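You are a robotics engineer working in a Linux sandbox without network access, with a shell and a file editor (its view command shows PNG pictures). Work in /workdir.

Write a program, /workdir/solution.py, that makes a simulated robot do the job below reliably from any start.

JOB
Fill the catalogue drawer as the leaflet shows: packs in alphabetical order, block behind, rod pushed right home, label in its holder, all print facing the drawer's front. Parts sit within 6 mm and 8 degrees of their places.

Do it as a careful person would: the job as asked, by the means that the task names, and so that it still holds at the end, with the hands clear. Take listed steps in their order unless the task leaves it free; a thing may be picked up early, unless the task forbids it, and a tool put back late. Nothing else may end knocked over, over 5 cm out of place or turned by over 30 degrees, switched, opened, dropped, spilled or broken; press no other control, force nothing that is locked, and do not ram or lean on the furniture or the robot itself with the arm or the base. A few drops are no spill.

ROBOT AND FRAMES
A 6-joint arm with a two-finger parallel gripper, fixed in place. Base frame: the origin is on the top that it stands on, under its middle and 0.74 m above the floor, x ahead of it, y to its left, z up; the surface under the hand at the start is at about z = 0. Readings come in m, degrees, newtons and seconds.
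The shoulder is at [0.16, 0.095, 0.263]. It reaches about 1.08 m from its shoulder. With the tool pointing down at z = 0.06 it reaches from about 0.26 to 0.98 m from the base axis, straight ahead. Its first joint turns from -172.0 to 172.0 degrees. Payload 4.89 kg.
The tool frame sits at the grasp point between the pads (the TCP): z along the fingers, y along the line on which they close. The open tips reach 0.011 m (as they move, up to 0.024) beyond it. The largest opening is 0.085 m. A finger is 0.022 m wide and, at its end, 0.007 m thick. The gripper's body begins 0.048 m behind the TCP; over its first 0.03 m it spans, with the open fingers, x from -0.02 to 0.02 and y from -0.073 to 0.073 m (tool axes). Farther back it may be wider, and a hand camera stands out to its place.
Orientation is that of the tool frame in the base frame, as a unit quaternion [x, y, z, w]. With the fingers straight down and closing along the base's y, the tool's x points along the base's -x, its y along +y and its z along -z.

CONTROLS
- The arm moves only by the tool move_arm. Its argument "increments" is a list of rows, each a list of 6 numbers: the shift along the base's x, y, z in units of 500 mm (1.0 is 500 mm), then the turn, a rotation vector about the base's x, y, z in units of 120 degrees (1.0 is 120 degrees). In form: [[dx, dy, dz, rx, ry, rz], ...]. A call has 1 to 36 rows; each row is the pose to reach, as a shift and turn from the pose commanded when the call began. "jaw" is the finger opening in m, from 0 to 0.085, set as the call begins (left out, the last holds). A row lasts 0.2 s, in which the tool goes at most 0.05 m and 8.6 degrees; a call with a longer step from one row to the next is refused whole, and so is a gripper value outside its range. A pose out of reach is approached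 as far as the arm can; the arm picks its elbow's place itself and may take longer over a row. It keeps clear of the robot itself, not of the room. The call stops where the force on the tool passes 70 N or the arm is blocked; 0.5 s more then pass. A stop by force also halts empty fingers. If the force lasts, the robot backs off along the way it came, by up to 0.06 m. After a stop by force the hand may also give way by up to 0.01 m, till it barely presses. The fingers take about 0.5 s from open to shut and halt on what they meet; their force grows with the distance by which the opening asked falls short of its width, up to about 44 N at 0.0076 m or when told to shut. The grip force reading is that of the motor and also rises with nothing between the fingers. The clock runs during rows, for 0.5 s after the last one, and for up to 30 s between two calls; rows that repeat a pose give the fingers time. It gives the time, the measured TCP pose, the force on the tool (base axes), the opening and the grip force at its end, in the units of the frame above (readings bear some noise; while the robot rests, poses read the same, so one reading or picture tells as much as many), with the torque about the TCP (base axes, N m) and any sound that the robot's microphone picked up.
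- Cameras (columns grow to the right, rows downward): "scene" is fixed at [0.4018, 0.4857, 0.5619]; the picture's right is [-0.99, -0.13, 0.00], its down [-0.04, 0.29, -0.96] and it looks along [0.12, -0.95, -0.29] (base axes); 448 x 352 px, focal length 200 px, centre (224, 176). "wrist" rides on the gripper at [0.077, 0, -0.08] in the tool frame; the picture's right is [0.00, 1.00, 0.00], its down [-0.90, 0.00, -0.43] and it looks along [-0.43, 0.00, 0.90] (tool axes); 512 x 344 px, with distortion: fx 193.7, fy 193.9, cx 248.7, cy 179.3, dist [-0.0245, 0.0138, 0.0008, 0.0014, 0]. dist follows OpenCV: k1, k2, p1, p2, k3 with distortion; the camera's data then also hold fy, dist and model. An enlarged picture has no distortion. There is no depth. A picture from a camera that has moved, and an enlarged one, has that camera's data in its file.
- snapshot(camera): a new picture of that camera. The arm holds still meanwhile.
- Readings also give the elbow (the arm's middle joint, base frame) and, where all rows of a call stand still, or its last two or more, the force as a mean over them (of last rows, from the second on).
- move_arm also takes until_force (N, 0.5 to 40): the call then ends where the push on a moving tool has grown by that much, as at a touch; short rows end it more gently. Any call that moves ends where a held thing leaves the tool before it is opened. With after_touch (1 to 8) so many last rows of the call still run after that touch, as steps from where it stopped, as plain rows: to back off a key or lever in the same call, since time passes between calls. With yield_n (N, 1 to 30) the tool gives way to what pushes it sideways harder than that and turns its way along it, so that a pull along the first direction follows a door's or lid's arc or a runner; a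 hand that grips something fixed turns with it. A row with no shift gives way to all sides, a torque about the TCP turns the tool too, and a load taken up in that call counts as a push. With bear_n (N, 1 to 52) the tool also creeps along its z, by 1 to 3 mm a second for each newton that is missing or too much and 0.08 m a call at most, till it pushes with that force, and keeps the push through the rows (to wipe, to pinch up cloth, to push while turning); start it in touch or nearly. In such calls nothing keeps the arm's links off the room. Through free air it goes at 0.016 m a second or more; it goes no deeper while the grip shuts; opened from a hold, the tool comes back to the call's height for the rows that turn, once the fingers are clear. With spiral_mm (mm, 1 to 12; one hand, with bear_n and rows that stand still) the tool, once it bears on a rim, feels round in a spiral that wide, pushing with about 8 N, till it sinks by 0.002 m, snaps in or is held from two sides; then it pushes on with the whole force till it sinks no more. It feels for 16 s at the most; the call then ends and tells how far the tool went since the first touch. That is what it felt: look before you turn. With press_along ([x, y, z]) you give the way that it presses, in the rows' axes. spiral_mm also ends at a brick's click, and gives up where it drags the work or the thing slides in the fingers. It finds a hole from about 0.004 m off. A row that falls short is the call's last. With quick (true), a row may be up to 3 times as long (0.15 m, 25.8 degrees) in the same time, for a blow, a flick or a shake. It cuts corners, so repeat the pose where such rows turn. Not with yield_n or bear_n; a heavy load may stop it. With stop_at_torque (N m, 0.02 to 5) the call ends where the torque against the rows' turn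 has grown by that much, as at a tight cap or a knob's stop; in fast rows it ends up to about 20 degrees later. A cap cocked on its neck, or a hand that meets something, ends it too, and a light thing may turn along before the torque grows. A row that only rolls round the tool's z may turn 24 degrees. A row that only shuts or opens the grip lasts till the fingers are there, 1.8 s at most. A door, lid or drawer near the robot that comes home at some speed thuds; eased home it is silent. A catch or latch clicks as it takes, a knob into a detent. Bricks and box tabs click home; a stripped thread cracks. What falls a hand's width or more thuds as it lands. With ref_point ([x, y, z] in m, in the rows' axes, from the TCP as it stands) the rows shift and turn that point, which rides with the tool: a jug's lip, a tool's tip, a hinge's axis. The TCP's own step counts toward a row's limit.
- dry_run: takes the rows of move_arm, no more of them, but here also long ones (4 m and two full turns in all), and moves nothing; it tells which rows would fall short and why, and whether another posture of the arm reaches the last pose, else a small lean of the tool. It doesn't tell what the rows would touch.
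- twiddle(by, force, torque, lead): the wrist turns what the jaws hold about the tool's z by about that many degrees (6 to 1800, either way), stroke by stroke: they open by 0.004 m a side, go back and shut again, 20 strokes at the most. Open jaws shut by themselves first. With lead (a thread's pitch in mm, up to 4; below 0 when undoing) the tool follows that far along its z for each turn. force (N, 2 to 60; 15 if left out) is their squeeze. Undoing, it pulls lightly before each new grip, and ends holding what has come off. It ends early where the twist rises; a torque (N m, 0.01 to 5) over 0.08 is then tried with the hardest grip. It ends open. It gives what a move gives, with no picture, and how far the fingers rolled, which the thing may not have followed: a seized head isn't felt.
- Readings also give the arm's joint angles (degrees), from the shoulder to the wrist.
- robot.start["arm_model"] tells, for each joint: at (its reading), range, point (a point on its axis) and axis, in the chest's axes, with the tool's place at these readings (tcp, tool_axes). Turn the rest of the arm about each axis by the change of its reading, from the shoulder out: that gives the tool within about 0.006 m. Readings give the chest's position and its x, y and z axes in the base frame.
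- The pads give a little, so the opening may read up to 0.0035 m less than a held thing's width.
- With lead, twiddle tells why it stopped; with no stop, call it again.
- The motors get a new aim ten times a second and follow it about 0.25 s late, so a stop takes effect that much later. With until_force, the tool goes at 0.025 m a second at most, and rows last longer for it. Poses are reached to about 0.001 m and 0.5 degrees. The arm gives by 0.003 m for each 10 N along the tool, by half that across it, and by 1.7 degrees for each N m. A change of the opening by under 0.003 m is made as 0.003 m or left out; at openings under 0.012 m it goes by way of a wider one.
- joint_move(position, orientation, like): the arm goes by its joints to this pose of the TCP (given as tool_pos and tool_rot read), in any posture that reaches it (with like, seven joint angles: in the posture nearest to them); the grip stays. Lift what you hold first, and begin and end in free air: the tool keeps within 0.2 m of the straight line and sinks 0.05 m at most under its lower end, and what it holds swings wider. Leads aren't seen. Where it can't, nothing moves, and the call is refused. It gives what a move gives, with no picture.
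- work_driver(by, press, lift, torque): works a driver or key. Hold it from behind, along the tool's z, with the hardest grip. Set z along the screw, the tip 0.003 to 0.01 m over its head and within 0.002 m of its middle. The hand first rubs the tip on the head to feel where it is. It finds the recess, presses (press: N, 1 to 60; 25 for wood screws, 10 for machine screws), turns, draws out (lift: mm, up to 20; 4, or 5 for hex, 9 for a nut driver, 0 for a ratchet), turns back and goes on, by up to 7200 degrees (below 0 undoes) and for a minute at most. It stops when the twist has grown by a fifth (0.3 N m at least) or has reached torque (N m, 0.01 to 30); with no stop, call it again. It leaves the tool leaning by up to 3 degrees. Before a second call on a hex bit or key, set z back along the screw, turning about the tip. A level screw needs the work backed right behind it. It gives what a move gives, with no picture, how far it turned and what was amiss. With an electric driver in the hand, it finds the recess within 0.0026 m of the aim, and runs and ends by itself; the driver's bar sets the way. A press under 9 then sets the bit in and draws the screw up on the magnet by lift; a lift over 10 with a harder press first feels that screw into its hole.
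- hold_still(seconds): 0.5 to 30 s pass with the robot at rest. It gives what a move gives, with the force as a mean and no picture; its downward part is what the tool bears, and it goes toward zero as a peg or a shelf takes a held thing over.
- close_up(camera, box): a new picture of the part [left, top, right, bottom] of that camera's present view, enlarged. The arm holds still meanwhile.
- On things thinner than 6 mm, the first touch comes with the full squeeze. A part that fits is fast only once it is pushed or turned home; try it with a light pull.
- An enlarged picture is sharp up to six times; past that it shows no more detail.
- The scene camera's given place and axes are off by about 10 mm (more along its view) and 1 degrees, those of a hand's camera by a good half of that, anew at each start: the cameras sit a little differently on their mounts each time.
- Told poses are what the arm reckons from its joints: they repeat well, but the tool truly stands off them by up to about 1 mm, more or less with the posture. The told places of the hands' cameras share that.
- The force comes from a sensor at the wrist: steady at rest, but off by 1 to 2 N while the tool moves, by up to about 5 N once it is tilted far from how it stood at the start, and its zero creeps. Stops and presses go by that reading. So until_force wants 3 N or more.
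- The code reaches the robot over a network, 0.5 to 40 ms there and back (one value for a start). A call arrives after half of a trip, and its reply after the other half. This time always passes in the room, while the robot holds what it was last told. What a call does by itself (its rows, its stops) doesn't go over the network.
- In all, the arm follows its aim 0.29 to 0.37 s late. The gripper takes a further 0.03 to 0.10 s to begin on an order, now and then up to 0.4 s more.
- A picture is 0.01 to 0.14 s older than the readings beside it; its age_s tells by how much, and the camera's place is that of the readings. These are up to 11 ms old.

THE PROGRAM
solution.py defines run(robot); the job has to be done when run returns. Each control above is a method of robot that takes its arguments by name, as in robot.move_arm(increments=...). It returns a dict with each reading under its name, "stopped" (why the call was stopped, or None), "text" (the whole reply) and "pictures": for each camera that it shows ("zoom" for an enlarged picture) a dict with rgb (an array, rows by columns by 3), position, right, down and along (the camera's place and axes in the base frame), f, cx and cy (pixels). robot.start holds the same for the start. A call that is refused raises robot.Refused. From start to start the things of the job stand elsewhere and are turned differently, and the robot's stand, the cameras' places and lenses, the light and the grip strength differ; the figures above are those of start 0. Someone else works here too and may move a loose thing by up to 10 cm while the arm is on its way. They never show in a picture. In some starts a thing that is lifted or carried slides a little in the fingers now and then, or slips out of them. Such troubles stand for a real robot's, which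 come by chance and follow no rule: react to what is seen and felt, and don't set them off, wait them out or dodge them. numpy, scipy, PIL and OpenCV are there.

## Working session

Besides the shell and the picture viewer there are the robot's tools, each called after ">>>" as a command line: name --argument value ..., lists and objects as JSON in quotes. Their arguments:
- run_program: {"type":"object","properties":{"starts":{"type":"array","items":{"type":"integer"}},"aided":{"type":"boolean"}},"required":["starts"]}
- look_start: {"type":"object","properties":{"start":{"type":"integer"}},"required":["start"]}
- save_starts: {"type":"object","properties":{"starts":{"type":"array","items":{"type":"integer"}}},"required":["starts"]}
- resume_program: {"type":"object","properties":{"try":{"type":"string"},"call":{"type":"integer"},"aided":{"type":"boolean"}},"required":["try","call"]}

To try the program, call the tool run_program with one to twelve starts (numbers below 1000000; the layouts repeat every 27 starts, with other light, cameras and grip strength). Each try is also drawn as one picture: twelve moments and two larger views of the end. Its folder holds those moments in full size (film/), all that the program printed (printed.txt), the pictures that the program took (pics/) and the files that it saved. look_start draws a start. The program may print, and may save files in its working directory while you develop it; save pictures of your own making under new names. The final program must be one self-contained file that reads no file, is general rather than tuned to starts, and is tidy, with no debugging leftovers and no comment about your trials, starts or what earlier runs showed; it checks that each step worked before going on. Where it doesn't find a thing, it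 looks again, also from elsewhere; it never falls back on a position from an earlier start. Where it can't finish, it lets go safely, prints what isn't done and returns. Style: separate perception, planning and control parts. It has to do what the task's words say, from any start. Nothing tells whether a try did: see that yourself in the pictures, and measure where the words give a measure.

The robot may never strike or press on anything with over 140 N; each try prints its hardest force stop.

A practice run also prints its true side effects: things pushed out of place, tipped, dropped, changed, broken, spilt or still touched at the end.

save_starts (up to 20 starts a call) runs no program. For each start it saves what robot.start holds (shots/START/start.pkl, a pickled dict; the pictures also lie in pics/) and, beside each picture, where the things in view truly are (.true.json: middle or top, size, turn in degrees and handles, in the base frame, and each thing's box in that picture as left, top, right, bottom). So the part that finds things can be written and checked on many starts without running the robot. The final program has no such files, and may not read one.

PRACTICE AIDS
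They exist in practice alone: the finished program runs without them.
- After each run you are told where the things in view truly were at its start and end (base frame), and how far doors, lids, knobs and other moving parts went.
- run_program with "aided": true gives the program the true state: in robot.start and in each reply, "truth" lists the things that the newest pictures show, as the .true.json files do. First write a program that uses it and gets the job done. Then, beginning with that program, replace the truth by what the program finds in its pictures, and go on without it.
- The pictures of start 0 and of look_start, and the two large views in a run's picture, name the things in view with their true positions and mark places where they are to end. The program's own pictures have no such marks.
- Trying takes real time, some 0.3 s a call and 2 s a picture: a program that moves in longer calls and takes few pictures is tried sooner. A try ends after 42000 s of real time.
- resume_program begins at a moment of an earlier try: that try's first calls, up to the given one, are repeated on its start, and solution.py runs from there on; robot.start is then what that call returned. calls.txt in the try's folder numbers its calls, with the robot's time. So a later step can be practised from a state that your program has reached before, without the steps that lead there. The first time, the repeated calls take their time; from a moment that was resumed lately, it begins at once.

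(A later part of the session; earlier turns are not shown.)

```bash
cd /workdir && wc -l src/*.py dev/*.py && cat src/a_head.py src/b_shapes.py
```

```text
    97 src/a_head.py
   287 src/b_shapes.py
   408 src/c_vision.py
   379 src/d_plan.py
   271 src/e_control.py
   174 src/f_job.py
    50 dev/base0.py
    40 dev/collect.py
    15 dev/fing.py
    54 dev/hooks.py
    27 dev/layouts.py
    51 dev/lib.py
   107 dev/measure.py
    13 dev/mont.py
    13 dev/ortho0.py
     5 dev/showdata.py
    14 dev/t_cal.py
    19 dev/t_col.py
    15 dev/t_find.py
    11 dev/t_fing.py
     9 dev/t_lab.py
     9 dev/t_v.py
    45 dev/tri.py
    17 dev/x_drawer.py
     5 dev/x_main.py
     9 dev/x_resume.py
  2144 total
"""Fill a catalogue drawer: five card packs, the follower block, the rod, the label.

Parts of this file: geometry, shapes, perception, planning, control, the job.
Lengths are in metres and angles in degrees; a pose is a 4 x 4 matrix.
"""
import functools
import itertools

import cv2
import numpy as np
from scipy.spatial.transform import Rotation

MM = 0.001
UP = np.array([0.0, 0.0, 1.0])


class Setback(Exception):
    """A step did not work; it may be tried again."""


# ============================================================================
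# Geometry
# ============================================================================

def frame(rotation=None, position=(0.0, 0.0, 0.0)):
    pose = np.eye(4)
    if rotation is not None:
        pose[:3, :3] = rotation
    pose[:3, 3] = position
    return pose


def shift(x=0.0, y=0.0, z=0.0):
    return frame(position=(x, y, z))


def turn(axis, degrees):
    i, j = {"x": (1, 2), "y": (2, 0), "z": (0, 1)}[axis]
    c, s = np.cos(np.radians(degrees)), np.sin(np.radians(degrees))
    pose = np.eye(4)
    pose[i, i], pose[i, j], pose[j, i], pose[j, j] = c, -s, s, c
    return pose


def inverse(pose):
    return np.linalg.inv(pose)


def apply(pose, points):
    return np.asarray(points) @ pose[:3, :3].T + pose[:3, 3]


def from_twist(twist):
    """Pose of a shift (m) and a rotation vector (radians)."""
    return frame(cv2.Rodrigues(np.array(twist[3:], float))[0], twist[:3])


def to_twist(pose):
    return np.r_[pose[:3, 3], Rotation.from_matrix(pose[:3, :3]).as_rotvec()]


def adjoint(pose):
    """Carries a small twist from the pose's own frame to its parent's."""
    rotation = pose[:3, :3]
    lever = np.cross(np.eye(3), pose[:3, 3]) @ rotation
    return np.block([[rotation, lever], [np.zeros((3, 3)), rotation]])


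def apart(first, second):
    """Distance and angle between two poses."""
    chord = np.linalg.norm(first[:3, :3] - second[:3, :3]) / np.sqrt(8)
    return np.linalg.norm(first[:3, 3] - second[:3, 3]), 2 * np.degrees(np.arcsin(min(chord, 1.0)))


def blend(first, second, share):
    twist = to_twist(inverse(first) @ second)
    return first @ from_twist(twist * share)


def bearing(vector):
    return np.degrees(np.arctan2(vector[1], vector[0]))


def wrap(degrees):
    return (degrees + 180.0) % 360.0 - 180.0


def unit(vector):
    return np.asarray(vector) / (np.linalg.norm(vector, axis=-1, keepdims=True) + 1e-12)


def upright(pose):
    """The pose set level on the table."""
    return shift(*pose[:2, 3]) @ turn("z", bearing(pose[:3, 0]))


DOWN = turn("y", 180)


# ============================================================================
# Shapes. Drawn in millimetres: x is the long side, print faces -y, z is up.
# ============================================================================

class Shape:
    """Solid boxes, outline points and coloured surface spots of a rigid thing."""

    def __init__(self, spacing):
        self.spacing = spacing
        self.solids = np.zeros((0, 2, 3))
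        self.points, self.tangents = np.zeros((0, 3)), np.zeros((0, 3))
        self.radii, self.glossy = np.zeros(0), np.zeros(0, bool)
        self.spots, self.materials = np.zeros((0, 3)), []

    def line(self, start, end, radii=(0, 0), glossy=False, spacing=None):
        start, end = np.array(start, float), np.array(end, float)
        count = max(1, round(np.linalg.norm(end - start) / (spacing or self.spacing)))
        share = (np.arange(count) + 0.5) / count
        self.points = np.vstack([self.points, (start + np.outer(share, end - start)) * MM])
        self.tangents = np.vstack([self.tangents, np.tile(unit(end - start), (count, 1))])
        self.radii = np.r_[self.radii, (radii[0] + share * (radii[1] - radii[0])) * MM]
        self.glossy = np.r_[self.glossy, np.full(count, glossy)]

    def path(self, *corners, **style):
        for start, end in zip(corners, corners[1:]):
            self.line(start, end, **style)

    def solid(self, xs, ys, zs):
        self.solids = np.vstack([self.solids, [np.sort(np.array([xs, ys, zs], float)).T * MM]])
        return self

    def box(self, xs, ys, zs, **style):
        self.solid(xs, ys, zs)
        for i, j in itertools.product((0, 1), repeat=2):
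            self.line((xs[0], ys[i], zs[j]), (xs[1], ys[i], zs[j]), **style)
            self.line((xs[i], ys[0], zs[j]), (xs[i], ys[1], zs[j]), **style)
            self.line((xs[i], ys[j], zs[0]), (xs[i], ys[j], zs[1]), **style)

    def ring(self, y, z, radius, count=10):
        angles = np.linspace(0, 2 * np.pi, count + 1)
        radius /= np.cos(np.pi / count)
        self.path(*[(radius * np.cos(a), y, z + radius * np.sin(a)) for a in angles], spacing=4 * radius)

    def barrel(self, start, end, first, last, spacing=None):
        """Both flanks of a round brass piece with these radii at its ends."""
        for side in (-1, 1):
            self.line(start, end, (side * first, side * last), True, spacing)

    def paint(self, material, xs, ys, zs):
        spots = np.array(list(itertools.product(xs, ys, zs))) * MM
        self.spots = np.vstack([self.spots, spots])
        self.materials += [material] * len(spots)

    @property
    def corners(self):
        return np.array(list(itertools.product(*zip(self.solids[:, 0].min(0), self.solids[:, 1].max(0)))))

    @property
    def middle(self):
        return self.corners.mean(0)

    @property
    def radius(self):
        return np.linalg.norm(self.corners[0] - self.middle)


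PACK_COLOURS = ("red", "yellow", "green", "blue", "purple")  # A-D, E-H, I-M, N-R, S-Z
PACK_THICKNESS, PACK_HEIGHT, BLOCK_HEIGHT = 24 * MM, 76 * MM, 96 * MM
FLOOR, INNER_FRONT, INNER_BACK, FRONT_HEIGHT = 6 * MM, 18 * MM, 169.3 * MM, 96 * MM
HOLE_HEIGHT, HOLDER_SEAT, HOLDER_MIDDLE = 17 * MM, 65 * MM, -1.85 * MM
ROD_HALF, KNOB_LENGTH, LABEL_HEIGHT = 97 * MM, 18 * MM, 32 * MM


def pack_shape(rank):
    """The tab on the front cover steps to the right with the pack's rank in the alphabet."""
    shape, colour, tab = Shape(4), PACK_COLOURS[rank], -50 + 25 * rank
    shape.box((-62.5, 62.5), (-12, 12), (0, 76))
    shape.solid((tab - 12.4, tab + 12.4), (-12, -9.8), (75, 92))
    for y in (-12, -9.8):
        shape.path((tab - 12.4, y, 76), (tab - 12.4, y, 92), (tab + 12.4, y, 92), (tab + 12.4, y, 76))
    for side in (-1, 1):
        y = side * 10.5
        shape.path((-62.5, y, 0), (-62.5, y, 76), (62.5, y, 76), (62.5, y, 0))
        shape.ring(side * 12, 11, 4, 8)
    for z in (27, 31):
        shape.path((-62.6, -12, z), (62.6, -12, z), (62.6, 12, z), (-62.6, 12, z), (-62.6, -12, z), spacing=8)
    shape.path((-27.7, -12, 38.7), (27.7, -12, 38.7), (27.7, -12, 68.8), (-27.7, -12, 68.8), (-27.7, -12, 38.7))
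    shape.paint("cards", range(-56, 57, 14), (-4, 4), [76])
    shape.paint("cards", (-62.5, 62.5), [0], (15, 45, 65))
    shape.paint(colour, (-55, -40, 40, 55), (-12, 12), (15, 42, 55, 68))
    shape.paint(colour, (-24, 24), [12], (43, 50, 57, 64))
    shape.paint("paper", (-24, 24), [-12], (43, 50, 57, 64))
    shape.paint(colour, (tab - 6, tab + 6), [-9.8], (81, 87))
    return shape


def block_shape():
    shape = Shape(4)
    shape.box((-62.5, 62.5), (-12, 12), (0, 52))
    shape.box((-15.8, 15.8), (-8.6, 8.6), (52, 95.6), glossy=True)
    shape.paint("walnut", (-55, -42, -28, 28, 42, 55), (-5, 5), [52])
    shape.paint("walnut", range(-54, 55, 27), (-12, 12), (20, 42))
    shape.paint("brass", (-9, 0, 9), [0], [96])
    shape.paint("brass", (-8, 8), (-9, 9), (62, 74, 86))
    shape.paint("brass", (-16, 16), [0], (62, 74, 86))
    return shape


def drawer_shape():
    """The origin is at the foot of the front's outer face."""
    shape = Shape(6)
    shape.box((-76, 76), (0, 18), (0, 96), spacing=4)
    shape.box((-65, 65), (169.3, 177.3), (0, 58))
    shape.solid((-66, 66), (17, 170), (0, 5.5))
    shape.path((-65, 18, 5.5), (65, 18, 5.5), (65, 169.3, 5.5), (-65, 169.3, 5.5), (-65, 18, 5.5), spacing=12)
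    shape.box((-30, 30), (-5.4, 0), (61, 65))
    for side in (-1, 1):
        shape.box((side * 65, side * 72), (18, 177.3), (0, 58))
        shape.box((side * 30, side * 34), (-5.4, 0), (65, 95), spacing=4)
        shape.box((side * 25, side * 30), (-5.4, -3.7), (65, 94))
    shape.solid((-8, 8), (-22, -12), (40, 56))
    shape.ring(-19, 48, 10, 12)
    shape.ring(-0.2, 17, 7, 12)
    shape.ring(-0.2, 17, 3.15, 8)
    shape.paint("front", range(-66, 67, 12), [9], [96])
    shape.paint("front", (-64, -48, 48, 64), [0], (25, 50, 75))
    shape.paint("front", (-50, -20, 20, 50), [18], (65, 85))
    shape.paint("oak", (-68.5, 68.5), range(30, 170, 25), [58])
    shape.paint("oak", range(-50, 51, 25), [173.3], [58])
    shape.paint("oak", (-35, 0, 35), (55, 95, 135), [6])
    shape.paint("brass", (-3, 3), [-17], [57.5])
    return shape


def rod_shape():
    """The point is at +x, the knob at -x."""
    shape = Shape(2.5)
    shape.solid((-95, -81), (-5.5, 5.5), (-5.5, 5.5))
    shape.solid((-97, -79), (-4, 4), (-4, 4))
    shape.solid((-79, 96.5), (-0.4, 0.4), (-0.4, 0.4))
    shape.barrel((-95, 0, 0), (-81, 0, 0), 8, 8, 1.2)
    shape.barrel((-76, 0, 0), (91, 0, 0), 2.5, 2.5)
    shape.barrel((91, 0, 0), (97, 0, 0), 2.5, 0.7, 0.7)
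    for x in (-97, -79):
        shape.path(*[(x, 6.1 * np.cos(a), 6.1 * np.sin(a)) for a in np.linspace(0, 2 * np.pi, 25)], glossy=True)
    shape.paint("brass", range(-70, 93, 9), [0], [0.5])
    shape.paint("brass", (-93, -88, -83), (-4.5, 0, 4.5), [6])
    return shape


def rest_shape():
    shape = Shape(4)
    shape.box((-70, 70), (-17, 17), (0, 6))
    for end in (-1, 1):
        shape.solid((end * 60, end * 67), (-9, 9), (6, 17.4))
        for side in (-1, 1):
            shape.box((end * 60, end * 67), (side * 3.2, side * 9), (6, 23))
    shape.paint("brown", range(-54, 55, 18), (-11, 11), [6])
    return shape


def label_shape():
    shape = Shape(2)
    shape.box((-29, 29), (-1, 1), (0, 32))
    shape.paint("cards", range(-24, 25, 8), [0], [32])
    shape.paint("paper", (-26, 26), [-1], (10, 15, 20))
    shape.paint("red", (-20, 0, 20), [-1], [29.5])
    return shape


def stand_shape():
    shape = Shape(3)
    shape.box((-24, 24), (-16, 16), (0, 5.5))
    for side in (-1, 1):
        shape.box((-24, 24), (side * 1.3, side * 9), (5.5, 12.7))
    shape.paint("brown", (-18, -6, 6, 18), (-12, 12), [5.5])
    shape.paint("brown", (-18, -6, 6, 18), (-6, 6), [12.7])
    return shape


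def leaflet_shape():
    """The sheet lies in z = 0; the solid also stands for the easel under it."""
    shape = Shape(12).solid((-210, 210), (0, 305), (-190, 0))
    shape.path((-210, 0, 0), (210, 0, 0), (210, 305, 0), (-210, 305, 0), (-210, 0, 0))
    shape.paint("paper", range(-200, 201, 50), (8, 85, 160, 240, 290), [0])
    return shape


def tip_reach(gap):
    """How far the fingertips stand beyond the TCP at this opening."""
    return np.sqrt(0.0571 ** 2 - (gap / 2 - 0.0058) ** 2) - 0.0328


def hand_shape(gap):
    """The gripper in the tool frame, with the edges of its pads."""
    shape, half, tip = Shape(1.5), gap / 2 / MM + 0.2, tip_reach(gap) / MM
    for side in (-1, 1):
        shape.solid((-11, 11), (side * half, side * (half + 6.7)), (tip - 37.5, tip))
        shape.solid((-8, 8), (side * (half + 6), side * (half + 15)), (tip - 45, tip - 5))
        shape.solid((-20, 20), (side * half, side * (half + 36)), (-75, tip - 38))
        shape.solid((-20, 20), (side * min(half, half / 2 + 4), side * 74), (-90, tip - 55))
        shape.line((-11, side * half, tip - 36), (-11, side * half, tip - 4))
        shape.line((-8, side * half, tip - 0.2), (8, side * half, tip - 0.2), spacing=0.8)
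        shape.line((11, side * (half + 1.55), tip - 30), (11, side * (half + 1.55), tip - 4))
        shape.line((11, side * (half + 6.7), tip - 30), (11, side * (half + 6.7), tip - 4))
    return shape.solid((-20, 20), (-30, 30), (-90, -47))


class Thing:
    """A named thing, the ways in which it rests on the table, and where it was last seen."""

    def __init__(self, name, shape, marks, stances=(np.eye(4),), fallen=(), half_turns=(0,), enough=0.4):
        self.name, self.shape, self.marks, self.stances, self.fallen = name, shape, marks, stances, fallen
        self.half_turns, self.enough = half_turns, enough
        self.pose = self.holder = None

    @property
    def middle(self):
        return apply(self.pose, self.shape.middle)


class World:
    """Everything on the table that the job is about."""

    def __init__(self):
        self.drawer = Thing("drawer", drawer_shape(), ("front", "oak"))
        self.packs = [Thing(f"{colour} pack", pack_shape(rank), (colour, colour, "cards"), half_turns=(0, 180))
                      for rank, colour in enumerate(PACK_COLOURS)]
        self.block = Thing("block", block_shape(), ("walnut", "brass"))
        self.rod = Thing("rod", rod_shape(), ("brass",), (shift(z=20 * MM), shift(z=5.3 * MM) @ turn("y", 1.85)))
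        self.rest = Thing("rod rest", rest_shape(), ("brown",))
        self.label = Thing("label", label_shape(), ("paper", "brown"), (shift(z=6 * MM),))
        self.stand = Thing("label stand", stand_shape(), ("brown",))
        self.leaflet = Thing("leaflet", leaflet_shape(), ("paper", "paper", "walnut"), (turn("x", 60),))
        self.plinth = Thing("robot stand", Shape(10).solid((-140, 140), (-210, 140), (78, 100)), ())
        self.plinth.shape.solid((-5, 125), (-65, 65), (100, 330))
        self.plinth.pose = np.eye(4)
        self.things = [self.drawer, self.leaflet, *self.packs, self.block, self.rest, self.rod,
                       self.stand, self.label, self.plinth]
        self.rod.holder, self.label.holder = self.rest, self.stand
        self.filed = []

    def put(self, thing, pose):
        """Notes a new pose; the drawer takes its contents along."""
        if thing is self.drawer:
            for part in self.filed:
                part.pose = pose @ inverse(thing.pose) @ part.pose
        thing.pose = pose

    def with_(self, thing):
        """The thing and those that it lies in or holds."""
        for group in ([self.drawer, *self.filed], [self.rod, self.rest], [self.label, self.stand]):
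            if thing in group:
                return group
        return [thing]

    def solids(self, *but):
        return [(thing.pose, thing.shape.solids) for thing in self.things
                if thing.pose is not None and thing not in but]

    def bounds(self):
        """The pole on the robot's stand, and the wall behind the leaflet."""
        bounds = [(np.eye(4), np.array([[[-0.115, -0.195, 0], [-0.065, -0.145, 1.5]]]))]
        if self.leaflet.pose is not None:
            bounds.append((upright(self.leaflet.pose), np.array([[[-2, 0.19, 0], [2, 0.6, 2]]])))
        return bounds

    def in_work_area(self, places):
        """Within the arm's reach, round the drawer, and not behind the leaflet."""
        inside = np.linalg.norm(places[..., :2], axis=-1) < 1.2
        if self.drawer.pose is not None:
            inside &= np.linalg.norm(places - self.drawer.middle, axis=-1) < 0.75
        if self.leaflet.pose is not None:
            inside &= apply(inverse(upright(self.leaflet.pose)), places)[..., 1] < 0.15
        return inside

    def is_plausible(self, thing, pose):
        """The leaflet faces the drawer; all else lies in the work area, and not inside something."""
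        if thing is self.leaflet:
            return apply(inverse(upright(pose)), self.drawer.middle)[1] < 0
        points, buried = apply(pose, thing.shape.points), 0
        for other, boxes in self.solids(thing, *self.filed):
            local = apply(inverse(other), points)[:, None]
            buried += ((local > boxes[:, 0]) & (local < boxes[:, 1])).all(2).any(1).mean()
        return buried < 0.2 and self.in_work_area(apply(pose, thing.shape.middle))
```

```bash
cd /workdir && cat src/c_vision.py
```

```text
# ============================================================================
# Perception
# ============================================================================

# Mean and spread of log brightness, log red/green and log blue/green, against the table's.
MATERIALS = {
    "table": ((-0.10, 0.00, 0.00), (0.30, 0.025, 0.04)),
    "grey": ((-0.40, -0.12, 0.22), (0.70, 0.035, 0.05)),
    "red": ((-0.55, 0.62, 0.06), (0.35, 0.14, 0.06)),
    "yellow": ((-0.15, 0.05, -0.68), (0.40, 0.04, 0.17)),
    "green": ((-0.35, -0.55, -0.23), (0.25, 0.12, 0.06)),
    "blue": ((-0.85, -0.37, 0.54), (0.40, 0.10, 0.11)),
    "purple": ((-0.38, 0.23, 0.66), (0.35, 0.07, 0.14)),
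    "cards": ((0.27, -0.07, 0.06), (0.22, 0.02, 0.03)),
    "paper": ((0.28, -0.09, 0.13), (0.22, 0.025, 0.04)),
    "walnut": ((-0.95, 0.16, 0.03), (0.30, 0.08, 0.06)),
    "brass": ((-0.65, 0.18, -0.60), (0.55, 0.10, 0.25)),
    "front": ((-0.45, 0.25, -0.27), (0.22, 0.04, 0.07)),
    "oak": ((-0.12, 0.09, -0.10), (0.28, 0.03, 0.04)),
    "brown": ((-0.87, 0.18, -0.12), (0.33, 0.045, 0.075)),
}
MATERIAL_INDEX = {name: index for index, name in enumerate(MATERIALS)}
DIRECTIONS = 12


def hidden(points, eye, solids):
    """Which of the points lie behind one of the boxes, seen from the eye."""
    covered = np.zeros(len(points), bool)
    for pose, boxes in solids:
        back = inverse(pose)
        origin = apply(back, eye)
        rate = 1 / (apply(back, points) - origin + 1e-12)[:, None, :]
        near, far = (boxes[:, 0] + 1e-4 - origin) * rate, (boxes[:, 1] - 1e-4 - origin) * rate
        enter, leave = np.minimum(near, far).max(2), np.maximum(near, far).min(2)
        covered |= (np.maximum(enter, 0) < np.minimum(leave, 1)).any(1)
    return covered


class Lens:
    """The hand camera: its place on the tool, the true offset from that place, its colour cast."""

    def __init__(self, picture, tool):
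        self.f, self.centre = picture["f"], np.array([picture["cx"], picture["cy"]])
        self.size = np.array(picture["rgb"].shape[1::-1])
        self.mounts = [inverse(tool) @ self.told_pose(picture)]
        self.offset = np.eye(4)
        self.table_tone = np.zeros(3)

    @staticmethod
    def told_pose(picture):
        axes = np.array([picture["right"], picture["down"], picture["along"]]).T
        return frame(Rotation.from_matrix(axes).as_matrix(), picture["position"])

    @property
    def mount(self):
        return from_twist(np.mean([to_twist(mount) for mount in self.mounts[-12:]], axis=0)) @ self.offset

    def window(self, tool, points, border=0.012):
        """The part of the camera's view that holds these points, as a box for a close-up."""
        local = apply(inverse(tool @ self.mount), points)
        depth = np.maximum(local[:, 2:], 0.02)
        pixels = local[:, :2] / depth * self.f + self.centre
        low = np.clip((pixels - border * self.f / depth).min(0), 0, self.size)
        high = np.clip((pixels + border * self.f / depth).max(0), 0, self.size)
        half = self.size / 2 * np.clip(((high - low) / self.size).max(), 0.17, 1)
        middle = np.clip((low + high) / 2, half, self.size - half)
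        return [int(round(value)) for value in np.r_[middle - half, middle + half]]

    def learn_table(self, shots):
        """The table is the commonest warm colour in view."""
        tones = np.vstack([shot.tone[::4, ::4].reshape(-1, 3) for shot in shots])
        tones = tones[tones[:, 0] > np.percentile(tones[:, 0], 35)]
        warmth = tones[:, 1] - tones[:, 2]
        self.table_tone = np.median(tones[warmth > np.mean(np.percentile(warmth, [4, 90]))], axis=0)


class Shot:
    """One picture of the hand camera, free of distortion, with the hand's state at that time."""

    def __init__(self, picture, lens, tool, gap):
        self.lens, self.told, self.tool = lens, lens.told_pose(picture), tool
        self.hand = hand_shape(gap)
        self.f, self.centre = picture["f"], np.array([picture["cx"], picture["cy"]]) - 0.5
        rgb = np.asarray(picture["rgb"], np.float32)
        self.size = np.array(rgb.shape[1::-1])
        if picture.get("dist") is not None:
            given = np.array([[self.f, 0, self.centre[0]], [0, picture["fy"], self.centre[1]], [0, 0, 1]])
            square = given.copy()
            square[1, 1] = self.f
            maps = cv2.initUndistortRectifyMap(given, np.array(picture["dist"], float), None, square,
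                                               tuple(self.size.tolist()), cv2.CV_32FC1)
            rgb = cv2.remap(rgb, *maps, cv2.INTER_CUBIC, borderMode=cv2.BORDER_REPLICATE).clip(0)
        self.rgb = cv2.GaussianBlur(rgb, (0, 0), 0.6)
        self.tone = self.tone_of(self.rgb)
        self._distances = self._beliefs = None

    @staticmethod
    def tone_of(rgb):
        red, green, blue = np.moveaxis(np.log(rgb + 8), -1, 0)
        return np.stack([(red + green + blue) / 3, red - green, blue - green], axis=-1)

    @property
    def eye(self):
        return self.told @ self.lens.offset

    def project(self, points):
        local = apply(inverse(self.eye), points)
        return local[..., :2] / np.maximum(local[..., 2:], 1e-3) * self.f + self.centre

    def shows(self, points, solids=()):
        pixels = self.project(points)
        inside = np.all((pixels > 3) & (pixels < self.size - 4), axis=1)
        inside[inside] = ~hidden(points[inside], self.eye[:3, 3], [*solids, (self.tool, self.hand.solids)])
        return inside

    def mask(self, solids):
        """1 where the picture shows neither the hand nor one of the boxes."""
        free = np.ones(self.size[::-1], np.float32)
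        for pose, boxes in [*solids, (self.tool, self.hand.solids)]:
            for box in boxes:
                corners = apply(pose, list(itertools.product(*box.T)))
                corners[:, 2] = corners[:, 2].clip(0)
                if apply(inverse(self.eye), corners)[:, 2].min() > 0.01:
                    cv2.fillConvexPoly(free, cv2.convexHull(np.int32(self.project(corners).round())), 0)
        return cv2.erode(free, np.ones((3, 3)))

    @property
    def distances(self):
        """For each edge direction, how many pixels away the nearest such edge is."""
        if self._distances is None:
            tone = cv2.GaussianBlur(self.tone, (0, 0), 0.7) * np.float32([1, 1.6, 1.3])
            across, down = cv2.Scharr(tone, -1, 1, 0) / 32, cv2.Scharr(tone, -1, 0, 1) / 32
            xx, yy, xy = (across ** 2).sum(2), (down ** 2).sum(2), (across * down).sum(2)
            angle = 0.5 * np.arctan2(cv2.blur(2 * xy, (3, 3)), cv2.blur(xx - yy, (3, 3)))
            strength = np.sqrt(xx + yy)
            grain = cv2.medianBlur(np.clip(strength * 4000, 0, 255).astype(np.uint8), 31) / 4000
            strength = np.minimum(1000 * strength / np.clip(2 * grain, 0.012, 0.035), 30000)
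            edges = cv2.Canny((strength * np.cos(angle)).astype(np.int16), (strength * np.sin(angle)).astype(np.int16),
                              1000, 1900, L2gradient=True) > 0
            turns = np.arange(DIRECTIONS) * np.pi / DIRECTIONS
            self._distances = np.array([
                cv2.distanceTransform(np.uint8(~(edges & (np.abs(np.sin(angle - a)) < 0.3))), cv2.DIST_L2, 3)
                for a in turns]).clip(0, 1000)
        return self._distances

    @property
    def beliefs(self):
        """For each material, how well each pixel's colour agrees with it, from 0 to 1."""
        if self._beliefs is None:
            tone = self.tone - self.lens.table_tone.astype(np.float32)
            odds = np.array([(1 + (((tone - np.float32(mean)) / np.float32(spread)) ** 2).sum(2) / 6) ** -4.5
                             / np.float32(np.prod(spread)) for mean, spread in MATERIALS.values()])
            self._beliefs = np.sqrt(odds / odds.max(0))
        return self._beliefs


class Aspect:
    """What one shot can show of a shape near a given pose."""

    def __init__(self, shot, shape, pose, solids, most=None):
        self.shot = shot
        eye = apply(inverse(pose), shot.eye[:3, 3])
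        outward = unit(np.cross(shape.tangents, shape.points - eye))
        points = shape.points + outward * shape.radii[:, None]
        solids = [*solids, (pose, shape.solids)]
        chosen = np.arange(len(points))[::1 + len(points) // (3 * most) if most else 1]
        chosen = chosen[shot.shows(apply(pose, points[chosen]), solids)]
        self.points, self.tangents, self.glossy = points[chosen], shape.tangents[chosen], shape.glossy[chosen]
        self.weights = np.linalg.norm(np.cross(self.tangents, unit(self.points - eye)), axis=1)
        seen = shot.shows(apply(pose, shape.spots), solids)
        self.spots = shape.spots[seen]
        self.materials = np.array([MATERIAL_INDEX[name] for name in shape.materials], int)[seen]
        self.scale = shot.f / np.linalg.norm(eye - shape.middle)

    def _pixels(self, views, points):
        local = views[:, :3, :3] @ points.T + views[:, :3, 3:]
        return local[:, :2] / np.maximum(local[:, 2:], 1e-3) * self.shot.f + self.shot.centre[:, None]

    def _cells(self, pixels):
        cells = np.clip(pixels + 0.5, 0, self.shot.size[:, None] - 1).astype(int)
        return cells[:, 1], cells[:, 0]

    def tally(self, poses, tolerance):
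        """For each pose: the sums of agreement with the picture's edges and with its colours."""
        views = inverse(self.shot.eye) @ poses
        pixels = self._pixels(views, self.points)
        run = self._pixels(views, self.points + MM * self.tangents) - pixels
        direction = np.rint(np.arctan2(run[:, 0], -run[:, 1]) / np.pi * DIRECTIONS).astype(int) % DIRECTIONS
        distance = self.shot.distances[(direction, *self._cells(pixels))]
        edges = np.maximum(0, 1 - distance / (2 + tolerance * self.scale)) @ self.weights
        colours = self.shot.beliefs[(self.materials, *self._cells(self._pixels(views, self.spots)))].sum(1)
        return np.array([edges, colours])

    def measure(self, pose, reach):
        """For each outline point: the way in pixels to the nearest edge, its weight, its rate per twist."""
        view = inverse(self.shot.eye) @ pose
        local = apply(view, self.points)
        pixels = self._pixels(view[None], self.points)[0].T
        along = unit(self._pixels(view[None], self.points + 0.1 * MM * self.tangents)[0].T - pixels)
        normal = along[:, ::-1] * (1, -1)
        steps = np.arange(-np.ceil(reach) - 1.5, np.ceil(reach) + 1.6, 0.5)
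        grid = (pixels[:, None, None] + normal[:, None, None] * steps[:, None, None]
                + along[:, None, None] * np.linspace(-2.4, 2.4, 5)[:, None]).reshape(len(pixels), -1, 2)
        strip = cv2.remap(self.shot.rgb, grid.astype(np.float32), None, cv2.INTER_CUBIC, borderMode=cv2.BORDER_REPLICATE)
        strip = strip.reshape(len(pixels), len(steps), -1, 3).mean(2).clip(0)
        plain = np.linalg.norm(strip[:, 2:] - strip[:, :-2], axis=2) / (strip.mean((1, 2))[:, None] + 40)
        tone = Shot.tone_of(strip)
        tinted = np.linalg.norm((tone[:, 2:] - tone[:, :-2])[..., 1:], axis=2)
        slope = np.where(self.glossy[:, None], tinted, plain)
        before, here, after = slope[:, :-2], slope[:, 1:-1], slope[:, 2:]
        offsets = steps[2:-2] + np.clip(0.25 * (after - before) / (2 * here - before - after + 1e-9), -0.25, 0.25)
        firmness = here ** 2 / (here ** 2 + 0.04 ** 2 + (0.25 * slope.max(1, keepdims=True)) ** 2)
        merit = ((here >= before) & (here > after)) * firmness * np.exp(-1.5 * (offsets / reach) ** 2)
        rows, best = np.arange(len(pixels)), merit.argmax(1)
        pull = np.c_[normal, -(normal * local[:, :2]).sum(1) / local[:, 2]] * (self.shot.f / local[:, 2:])
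        pull = pull @ view[:3, :3]
        return offsets[rows, best], merit[rows, best] * self.weights, np.c_[pull, np.cross(self.points, pull)]


def agreement(aspects, poses, tolerance):
    """From 0 to 1, how well the shape at each pose explains the shots."""
    edges, colours = sum(aspect.tally(poses, tolerance) for aspect in aspects)
    edges = edges / (sum(aspect.weights.sum() for aspect in aspects) + 4)
    spots = sum(len(aspect.spots) for aspect in aspects)
    return edges * (0.25 + 0.75 * (colours + 0.5) / (spots + 1))


def search(shots, shape, seeds, spans, solids=(), keep=3):
    """Coarse-to-fine search near each (pose, pivot) seed.

    spans tell how far the pose may be off, as a twist about the pivot, a frame on the shape.
    Returns the best (agreement, pose, pivot) of the most promising seeds, best first.
    """
    spans = np.array(spans, float)
    lever = np.r_[1, 1, 1, [shape.radius] * 3]
    first = max((spans * lever).max() / 5, 0.4 * MM)
    counts = np.ceil(spans * lever / first - 1e-9).astype(int)
    grid = np.array(list(itertools.product(*[range(-n, n + 1) for n in counts]))) * spans / np.maximum(counts, 1)
    around = np.array(list(itertools.product(*[(-1, 0, 1) if n else (0,) for n in counts]))) / lever

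    def rank(aspects, pose, pivot, twists, tolerance):
        moves = np.tile(np.eye(4), (len(twists), 1, 1))
        moves[:, :3, :3], moves[:, :3, 3] = Rotation.from_rotvec(twists[:, 3:]).as_matrix(), twists[:, :3]
        poses = pose @ pivot @ moves @ inverse(pivot)
        scores = agreement(aspects, poses, tolerance)
        order = np.argsort(-scores)[:14]
        return scores[order[0]], poses[order[0]], twists[order]

    def aspects_at(pose, most):
        return [Aspect(shot, shape, pose, solids, most) for shot in shots]

    rough = [(*rank(aspects_at(pose, 70), pose, pivot, grid, first), pose, pivot) for pose, pivot in seeds]
    found = []
    for _, best, twists, pose, pivot in sorted(rough, key=lambda entry: -entry[0])[:keep]:
        aspects, step = aspects_at(best, 200), first
        while step * max(aspect.scale for aspect in aspects) > 0.8:
            step /= 2
            twists = np.unique((twists[:, None] + around * step).reshape(-1, 6).round(7), axis=0)
            _, best, twists = rank(aspects, pose, pivot, twists, step)
        found.append((agreement(aspects_at(best, None), best[None], 0)[0], best, pivot))
    return sorted(found, key=lambda entry: -entry[0])


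def evidence(shot, shape, pose, solids, reach):
    """Normal equations for a twist of the pose that lays the outline on the shot's edges."""
    aspect = Aspect(shot, shape, pose, solids)
    if not len(aspect.points):
        return np.zeros((6, 6)), np.zeros(6)
    offsets, weights, rates = aspect.measure(pose, reach)
    weighted = rates.T * weights / 0.6 ** 2
    return weighted @ rates, weighted @ offsets


def refine(shots, shape, pose, pivot, spreads, solids=()):
    """The pose to a fraction of a pixel; spreads bound each part of a twist about the pivot."""
    carry = adjoint(pivot) * np.array(spreads)
    total = np.zeros(6)
    for reach in (3.0, 2.5, 2.0, 1.5, 1.5, 1.2, 1.2):
        parts = [evidence(shot, shape, pose, solids, reach) for shot in shots]
        matrix, vector = sum(part[0] for part in parts), sum(part[1] for part in parts)
        step = np.linalg.solve(carry.T @ matrix @ carry + np.eye(6), carry.T @ vector - total)
        total += step
        pose = pose @ pivot @ from_twist(step * spreads) @ inverse(pivot)
    return pose


def on_table(way, angle):
    return np.array([way, way, 0, 0, 0, np.radians(angle)])


def calibrate_on_fingers(shot):
    """Shifts the camera on its mount till the pads are seen where they are."""
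    lens = shot.lens
    seen = search([shot], shot.hand, [(shot.tool, np.eye(4))], [0.022, 0.016, 0.026, 0, 0, 0])[0][1]
    seen = refine([shot], shot.hand, seen, np.eye(4), [0.01] * 3 + [0.005] * 3)
    lens.offset = inverse(shot.told) @ shot.tool @ inverse(seen) @ shot.eye


def calibrate_on_things(fingers, sightings):
    """Sets the camera's offset so that each thing is seen at one place on the table from all sides.

    A sighting is (shape, pose, solids, shots). Returns the poses that go with the new offset.
    """
    lens, links = fingers.lens, []

    def link(index, shot, shape, pose, solids, play):
        pivot = frame(position=shape.middle)
        pose = refine([shot], shape, pose, pivot, [0.004] * 3 + [0.015] * 3, solids)
        weight = evidence(shot, shape, pose, solids, 1.2)[0]
        slack = adjoint(pivot) * np.repeat(play, 3)
        links.append((index, shot, inverse(shot.eye) @ pose,
                      np.linalg.solve(np.eye(6) + weight @ slack @ slack.T, weight)))

    link(None, fingers, fingers.hand, fingers.tool, (), (0.2 * MM, 0.01))
    for index, (shape, pose, solids, shots) in enumerate(sightings):
        for shot in shots:
            seed = (pose, frame(position=shape.middle))
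            _, seen, _ = search([shot], shape, [seed], [0.012, 0.012, 0.004, 0, 0, 0.04], solids)[0]
            link(index, shot, shape, seen, solids, (0.4 * MM, 0.002))
    poses = [sighting[1] for sighting in sightings]
    spreads = np.r_[[0.01] * 3, [0.012] * 3, np.tile([0.1, 0.1, 0.0005, 0.001, 0.001, 1], len(poses))]
    total = np.r_[to_twist(lens.offset), np.zeros(6 * len(poses))]
    for softness in (1e6, 1e3, 100, 30, 30, 30):
        matrix, vector = np.diag(spreads ** -2), -total / spreads ** 2
        for index, shot, view, weight in links:
            rate = np.zeros((6, len(total)))
            rate[:, :6] = -adjoint(inverse(view))
            if index is not None:
                rate[:, 6 * index + 6:6 * index + 12] = np.eye(6)
            error = to_twist(inverse(shot.tool if index is None else poses[index]) @ shot.eye @ view)
            weight = weight / (1 + error @ weight @ error / softness)
            matrix, vector = matrix + rate.T @ weight @ rate, vector + rate.T @ weight @ error
        step = np.linalg.solve(matrix, vector)
        total += step
        lens.offset = lens.offset @ from_twist(step[:6])
        poses = [pose @ from_twist(twist) for pose, twist in zip(poses, step[6:].reshape(-1, 6))]
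    return poses


def colour_peaks(shots, thing, world, count):
    """Places on the table where several shots show the thing's colours together."""
    cell, corner, cells = 0.01, np.array([-0.3, -1.15]), (150, 230)
    height = apply(thing.stances[0], thing.shape.middle)[2]
    plane = np.array([[cell, 0, corner[0]], [0, cell, corner[1]], [0, 0, height], [0, 0, 1]])
    places = np.dstack([*np.meshgrid(*map(np.arange, cells)), np.ones(cells[::-1])]) @ plane[:3].T
    votes = voters = 0
    for shot in shots:
        free = shot.mask(world.solids(thing))
        layers = np.dstack([free] + [free * shot.beliefs[MATERIAL_INDEX[mark]] ** 2 for mark in thing.marks])
        camera = np.array([[shot.f, 0, shot.centre[0]], [0, shot.f, shot.centre[1]], [0, 0, 1]])
        layers = cv2.warpPerspective(cv2.blur(layers, (5, 5)), camera @ inverse(shot.eye)[:3] @ plane, cells,
                                     flags=cv2.WARP_INVERSE_MAP | cv2.INTER_LINEAR)
        layers = cv2.GaussianBlur(layers, (0, 0), (0.01 + thing.shape.radius / 6) / cell)
        local = apply(inverse(shot.eye), places)
        say = layers[..., 0] * (local[..., 2] > 0) * (0.55 / np.linalg.norm(local, axis=2)) ** 3
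        votes += say * np.prod(layers[..., 1:] / (layers[..., :1] + 0.05), axis=2).clip(0) ** (0.5 / len(thing.marks))
        voters += say
    score = votes / (voters + 0.3) * world.in_work_area(places)
    peaks = []
    for _ in range(count):
        peaks.append(places.reshape(-1, 3)[score.argmax()])
        score[np.linalg.norm(places - peaks[-1], axis=2) < 0.03 + 0.4 * thing.shape.radius] = -1
    return peaks


def best_shots(shots, place, solids, count=3):
    """The nearest shots that have this place in view."""
    near = place + 0.03 * np.vstack([np.eye(3), -np.eye(3)[:2]])
    showing = [shot for shot in shots if shot.shows(near, solids).sum() >= 2]
    return sorted(showing, key=lambda shot: np.linalg.norm(shot.eye[:3, 3] - place))[:count]


def level_pivot(shape, pose):
    """A frame on the shape, at its middle, whose z points up when the shape has this pose."""
    return inverse(pose) @ shift(*apply(pose, shape.middle)) @ turn("z", bearing(pose[:3, 0]))


def search_round(shots, shape, place, stances, solids):
    """Searches all headings of a shape that rests near this place."""
    seeds = []
    for stance, heading in itertools.product(stances, range(0, 360, 30)):
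        pose = shift(*place[:2]) @ turn("z", heading) @ shift(*-apply(stance, shape.middle)[:2]) @ stance
        seeds.append((pose, level_pivot(shape, pose)))
    return search(shots, shape, seeds, on_table(0.012 + 0.4 * shape.radius, 15), solids, keep=3 + len(stances))


def find(shots, thing, world, stances, count=5):
    """Likely poses of a thing that may rest anywhere on the table, the likeliest first."""
    found, solids = [], world.solids(thing)
    for peak in colour_peaks(shots, thing, world, count):
        showing = best_shots(shots, peak, solids)
        found += search_round(showing, thing.shape, peak, stances, solids) if showing else []
    poses = []
    for _, pose, _ in sorted(found, key=lambda entry: -entry[0]):
        if world.is_plausible(thing, pose) and all(
                np.linalg.norm(apply(pose - other, thing.shape.middle)) > 0.04 for other in poses):
            poses.append(pose)
    return poses


def stripe_shows(shot, pose):
    """Whether the label's face that is turned to the camera has the red stripe of the printed side."""
    side = np.sign(apply(inverse(pose), shot.eye[:3, 3])[1])
    grid = np.array([[(x, side, z) for x in range(-24, 25, 3)] for z in np.arange(24, 33, 0.5)]) * MM
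    redness = cv2.remap(shot.tone[..., 1], np.float32(shot.project(apply(pose, grid))), None, cv2.INTER_LINEAR)
    return np.median(redness.max(0)) - shot.lens.table_tone[1] > 0.35
```

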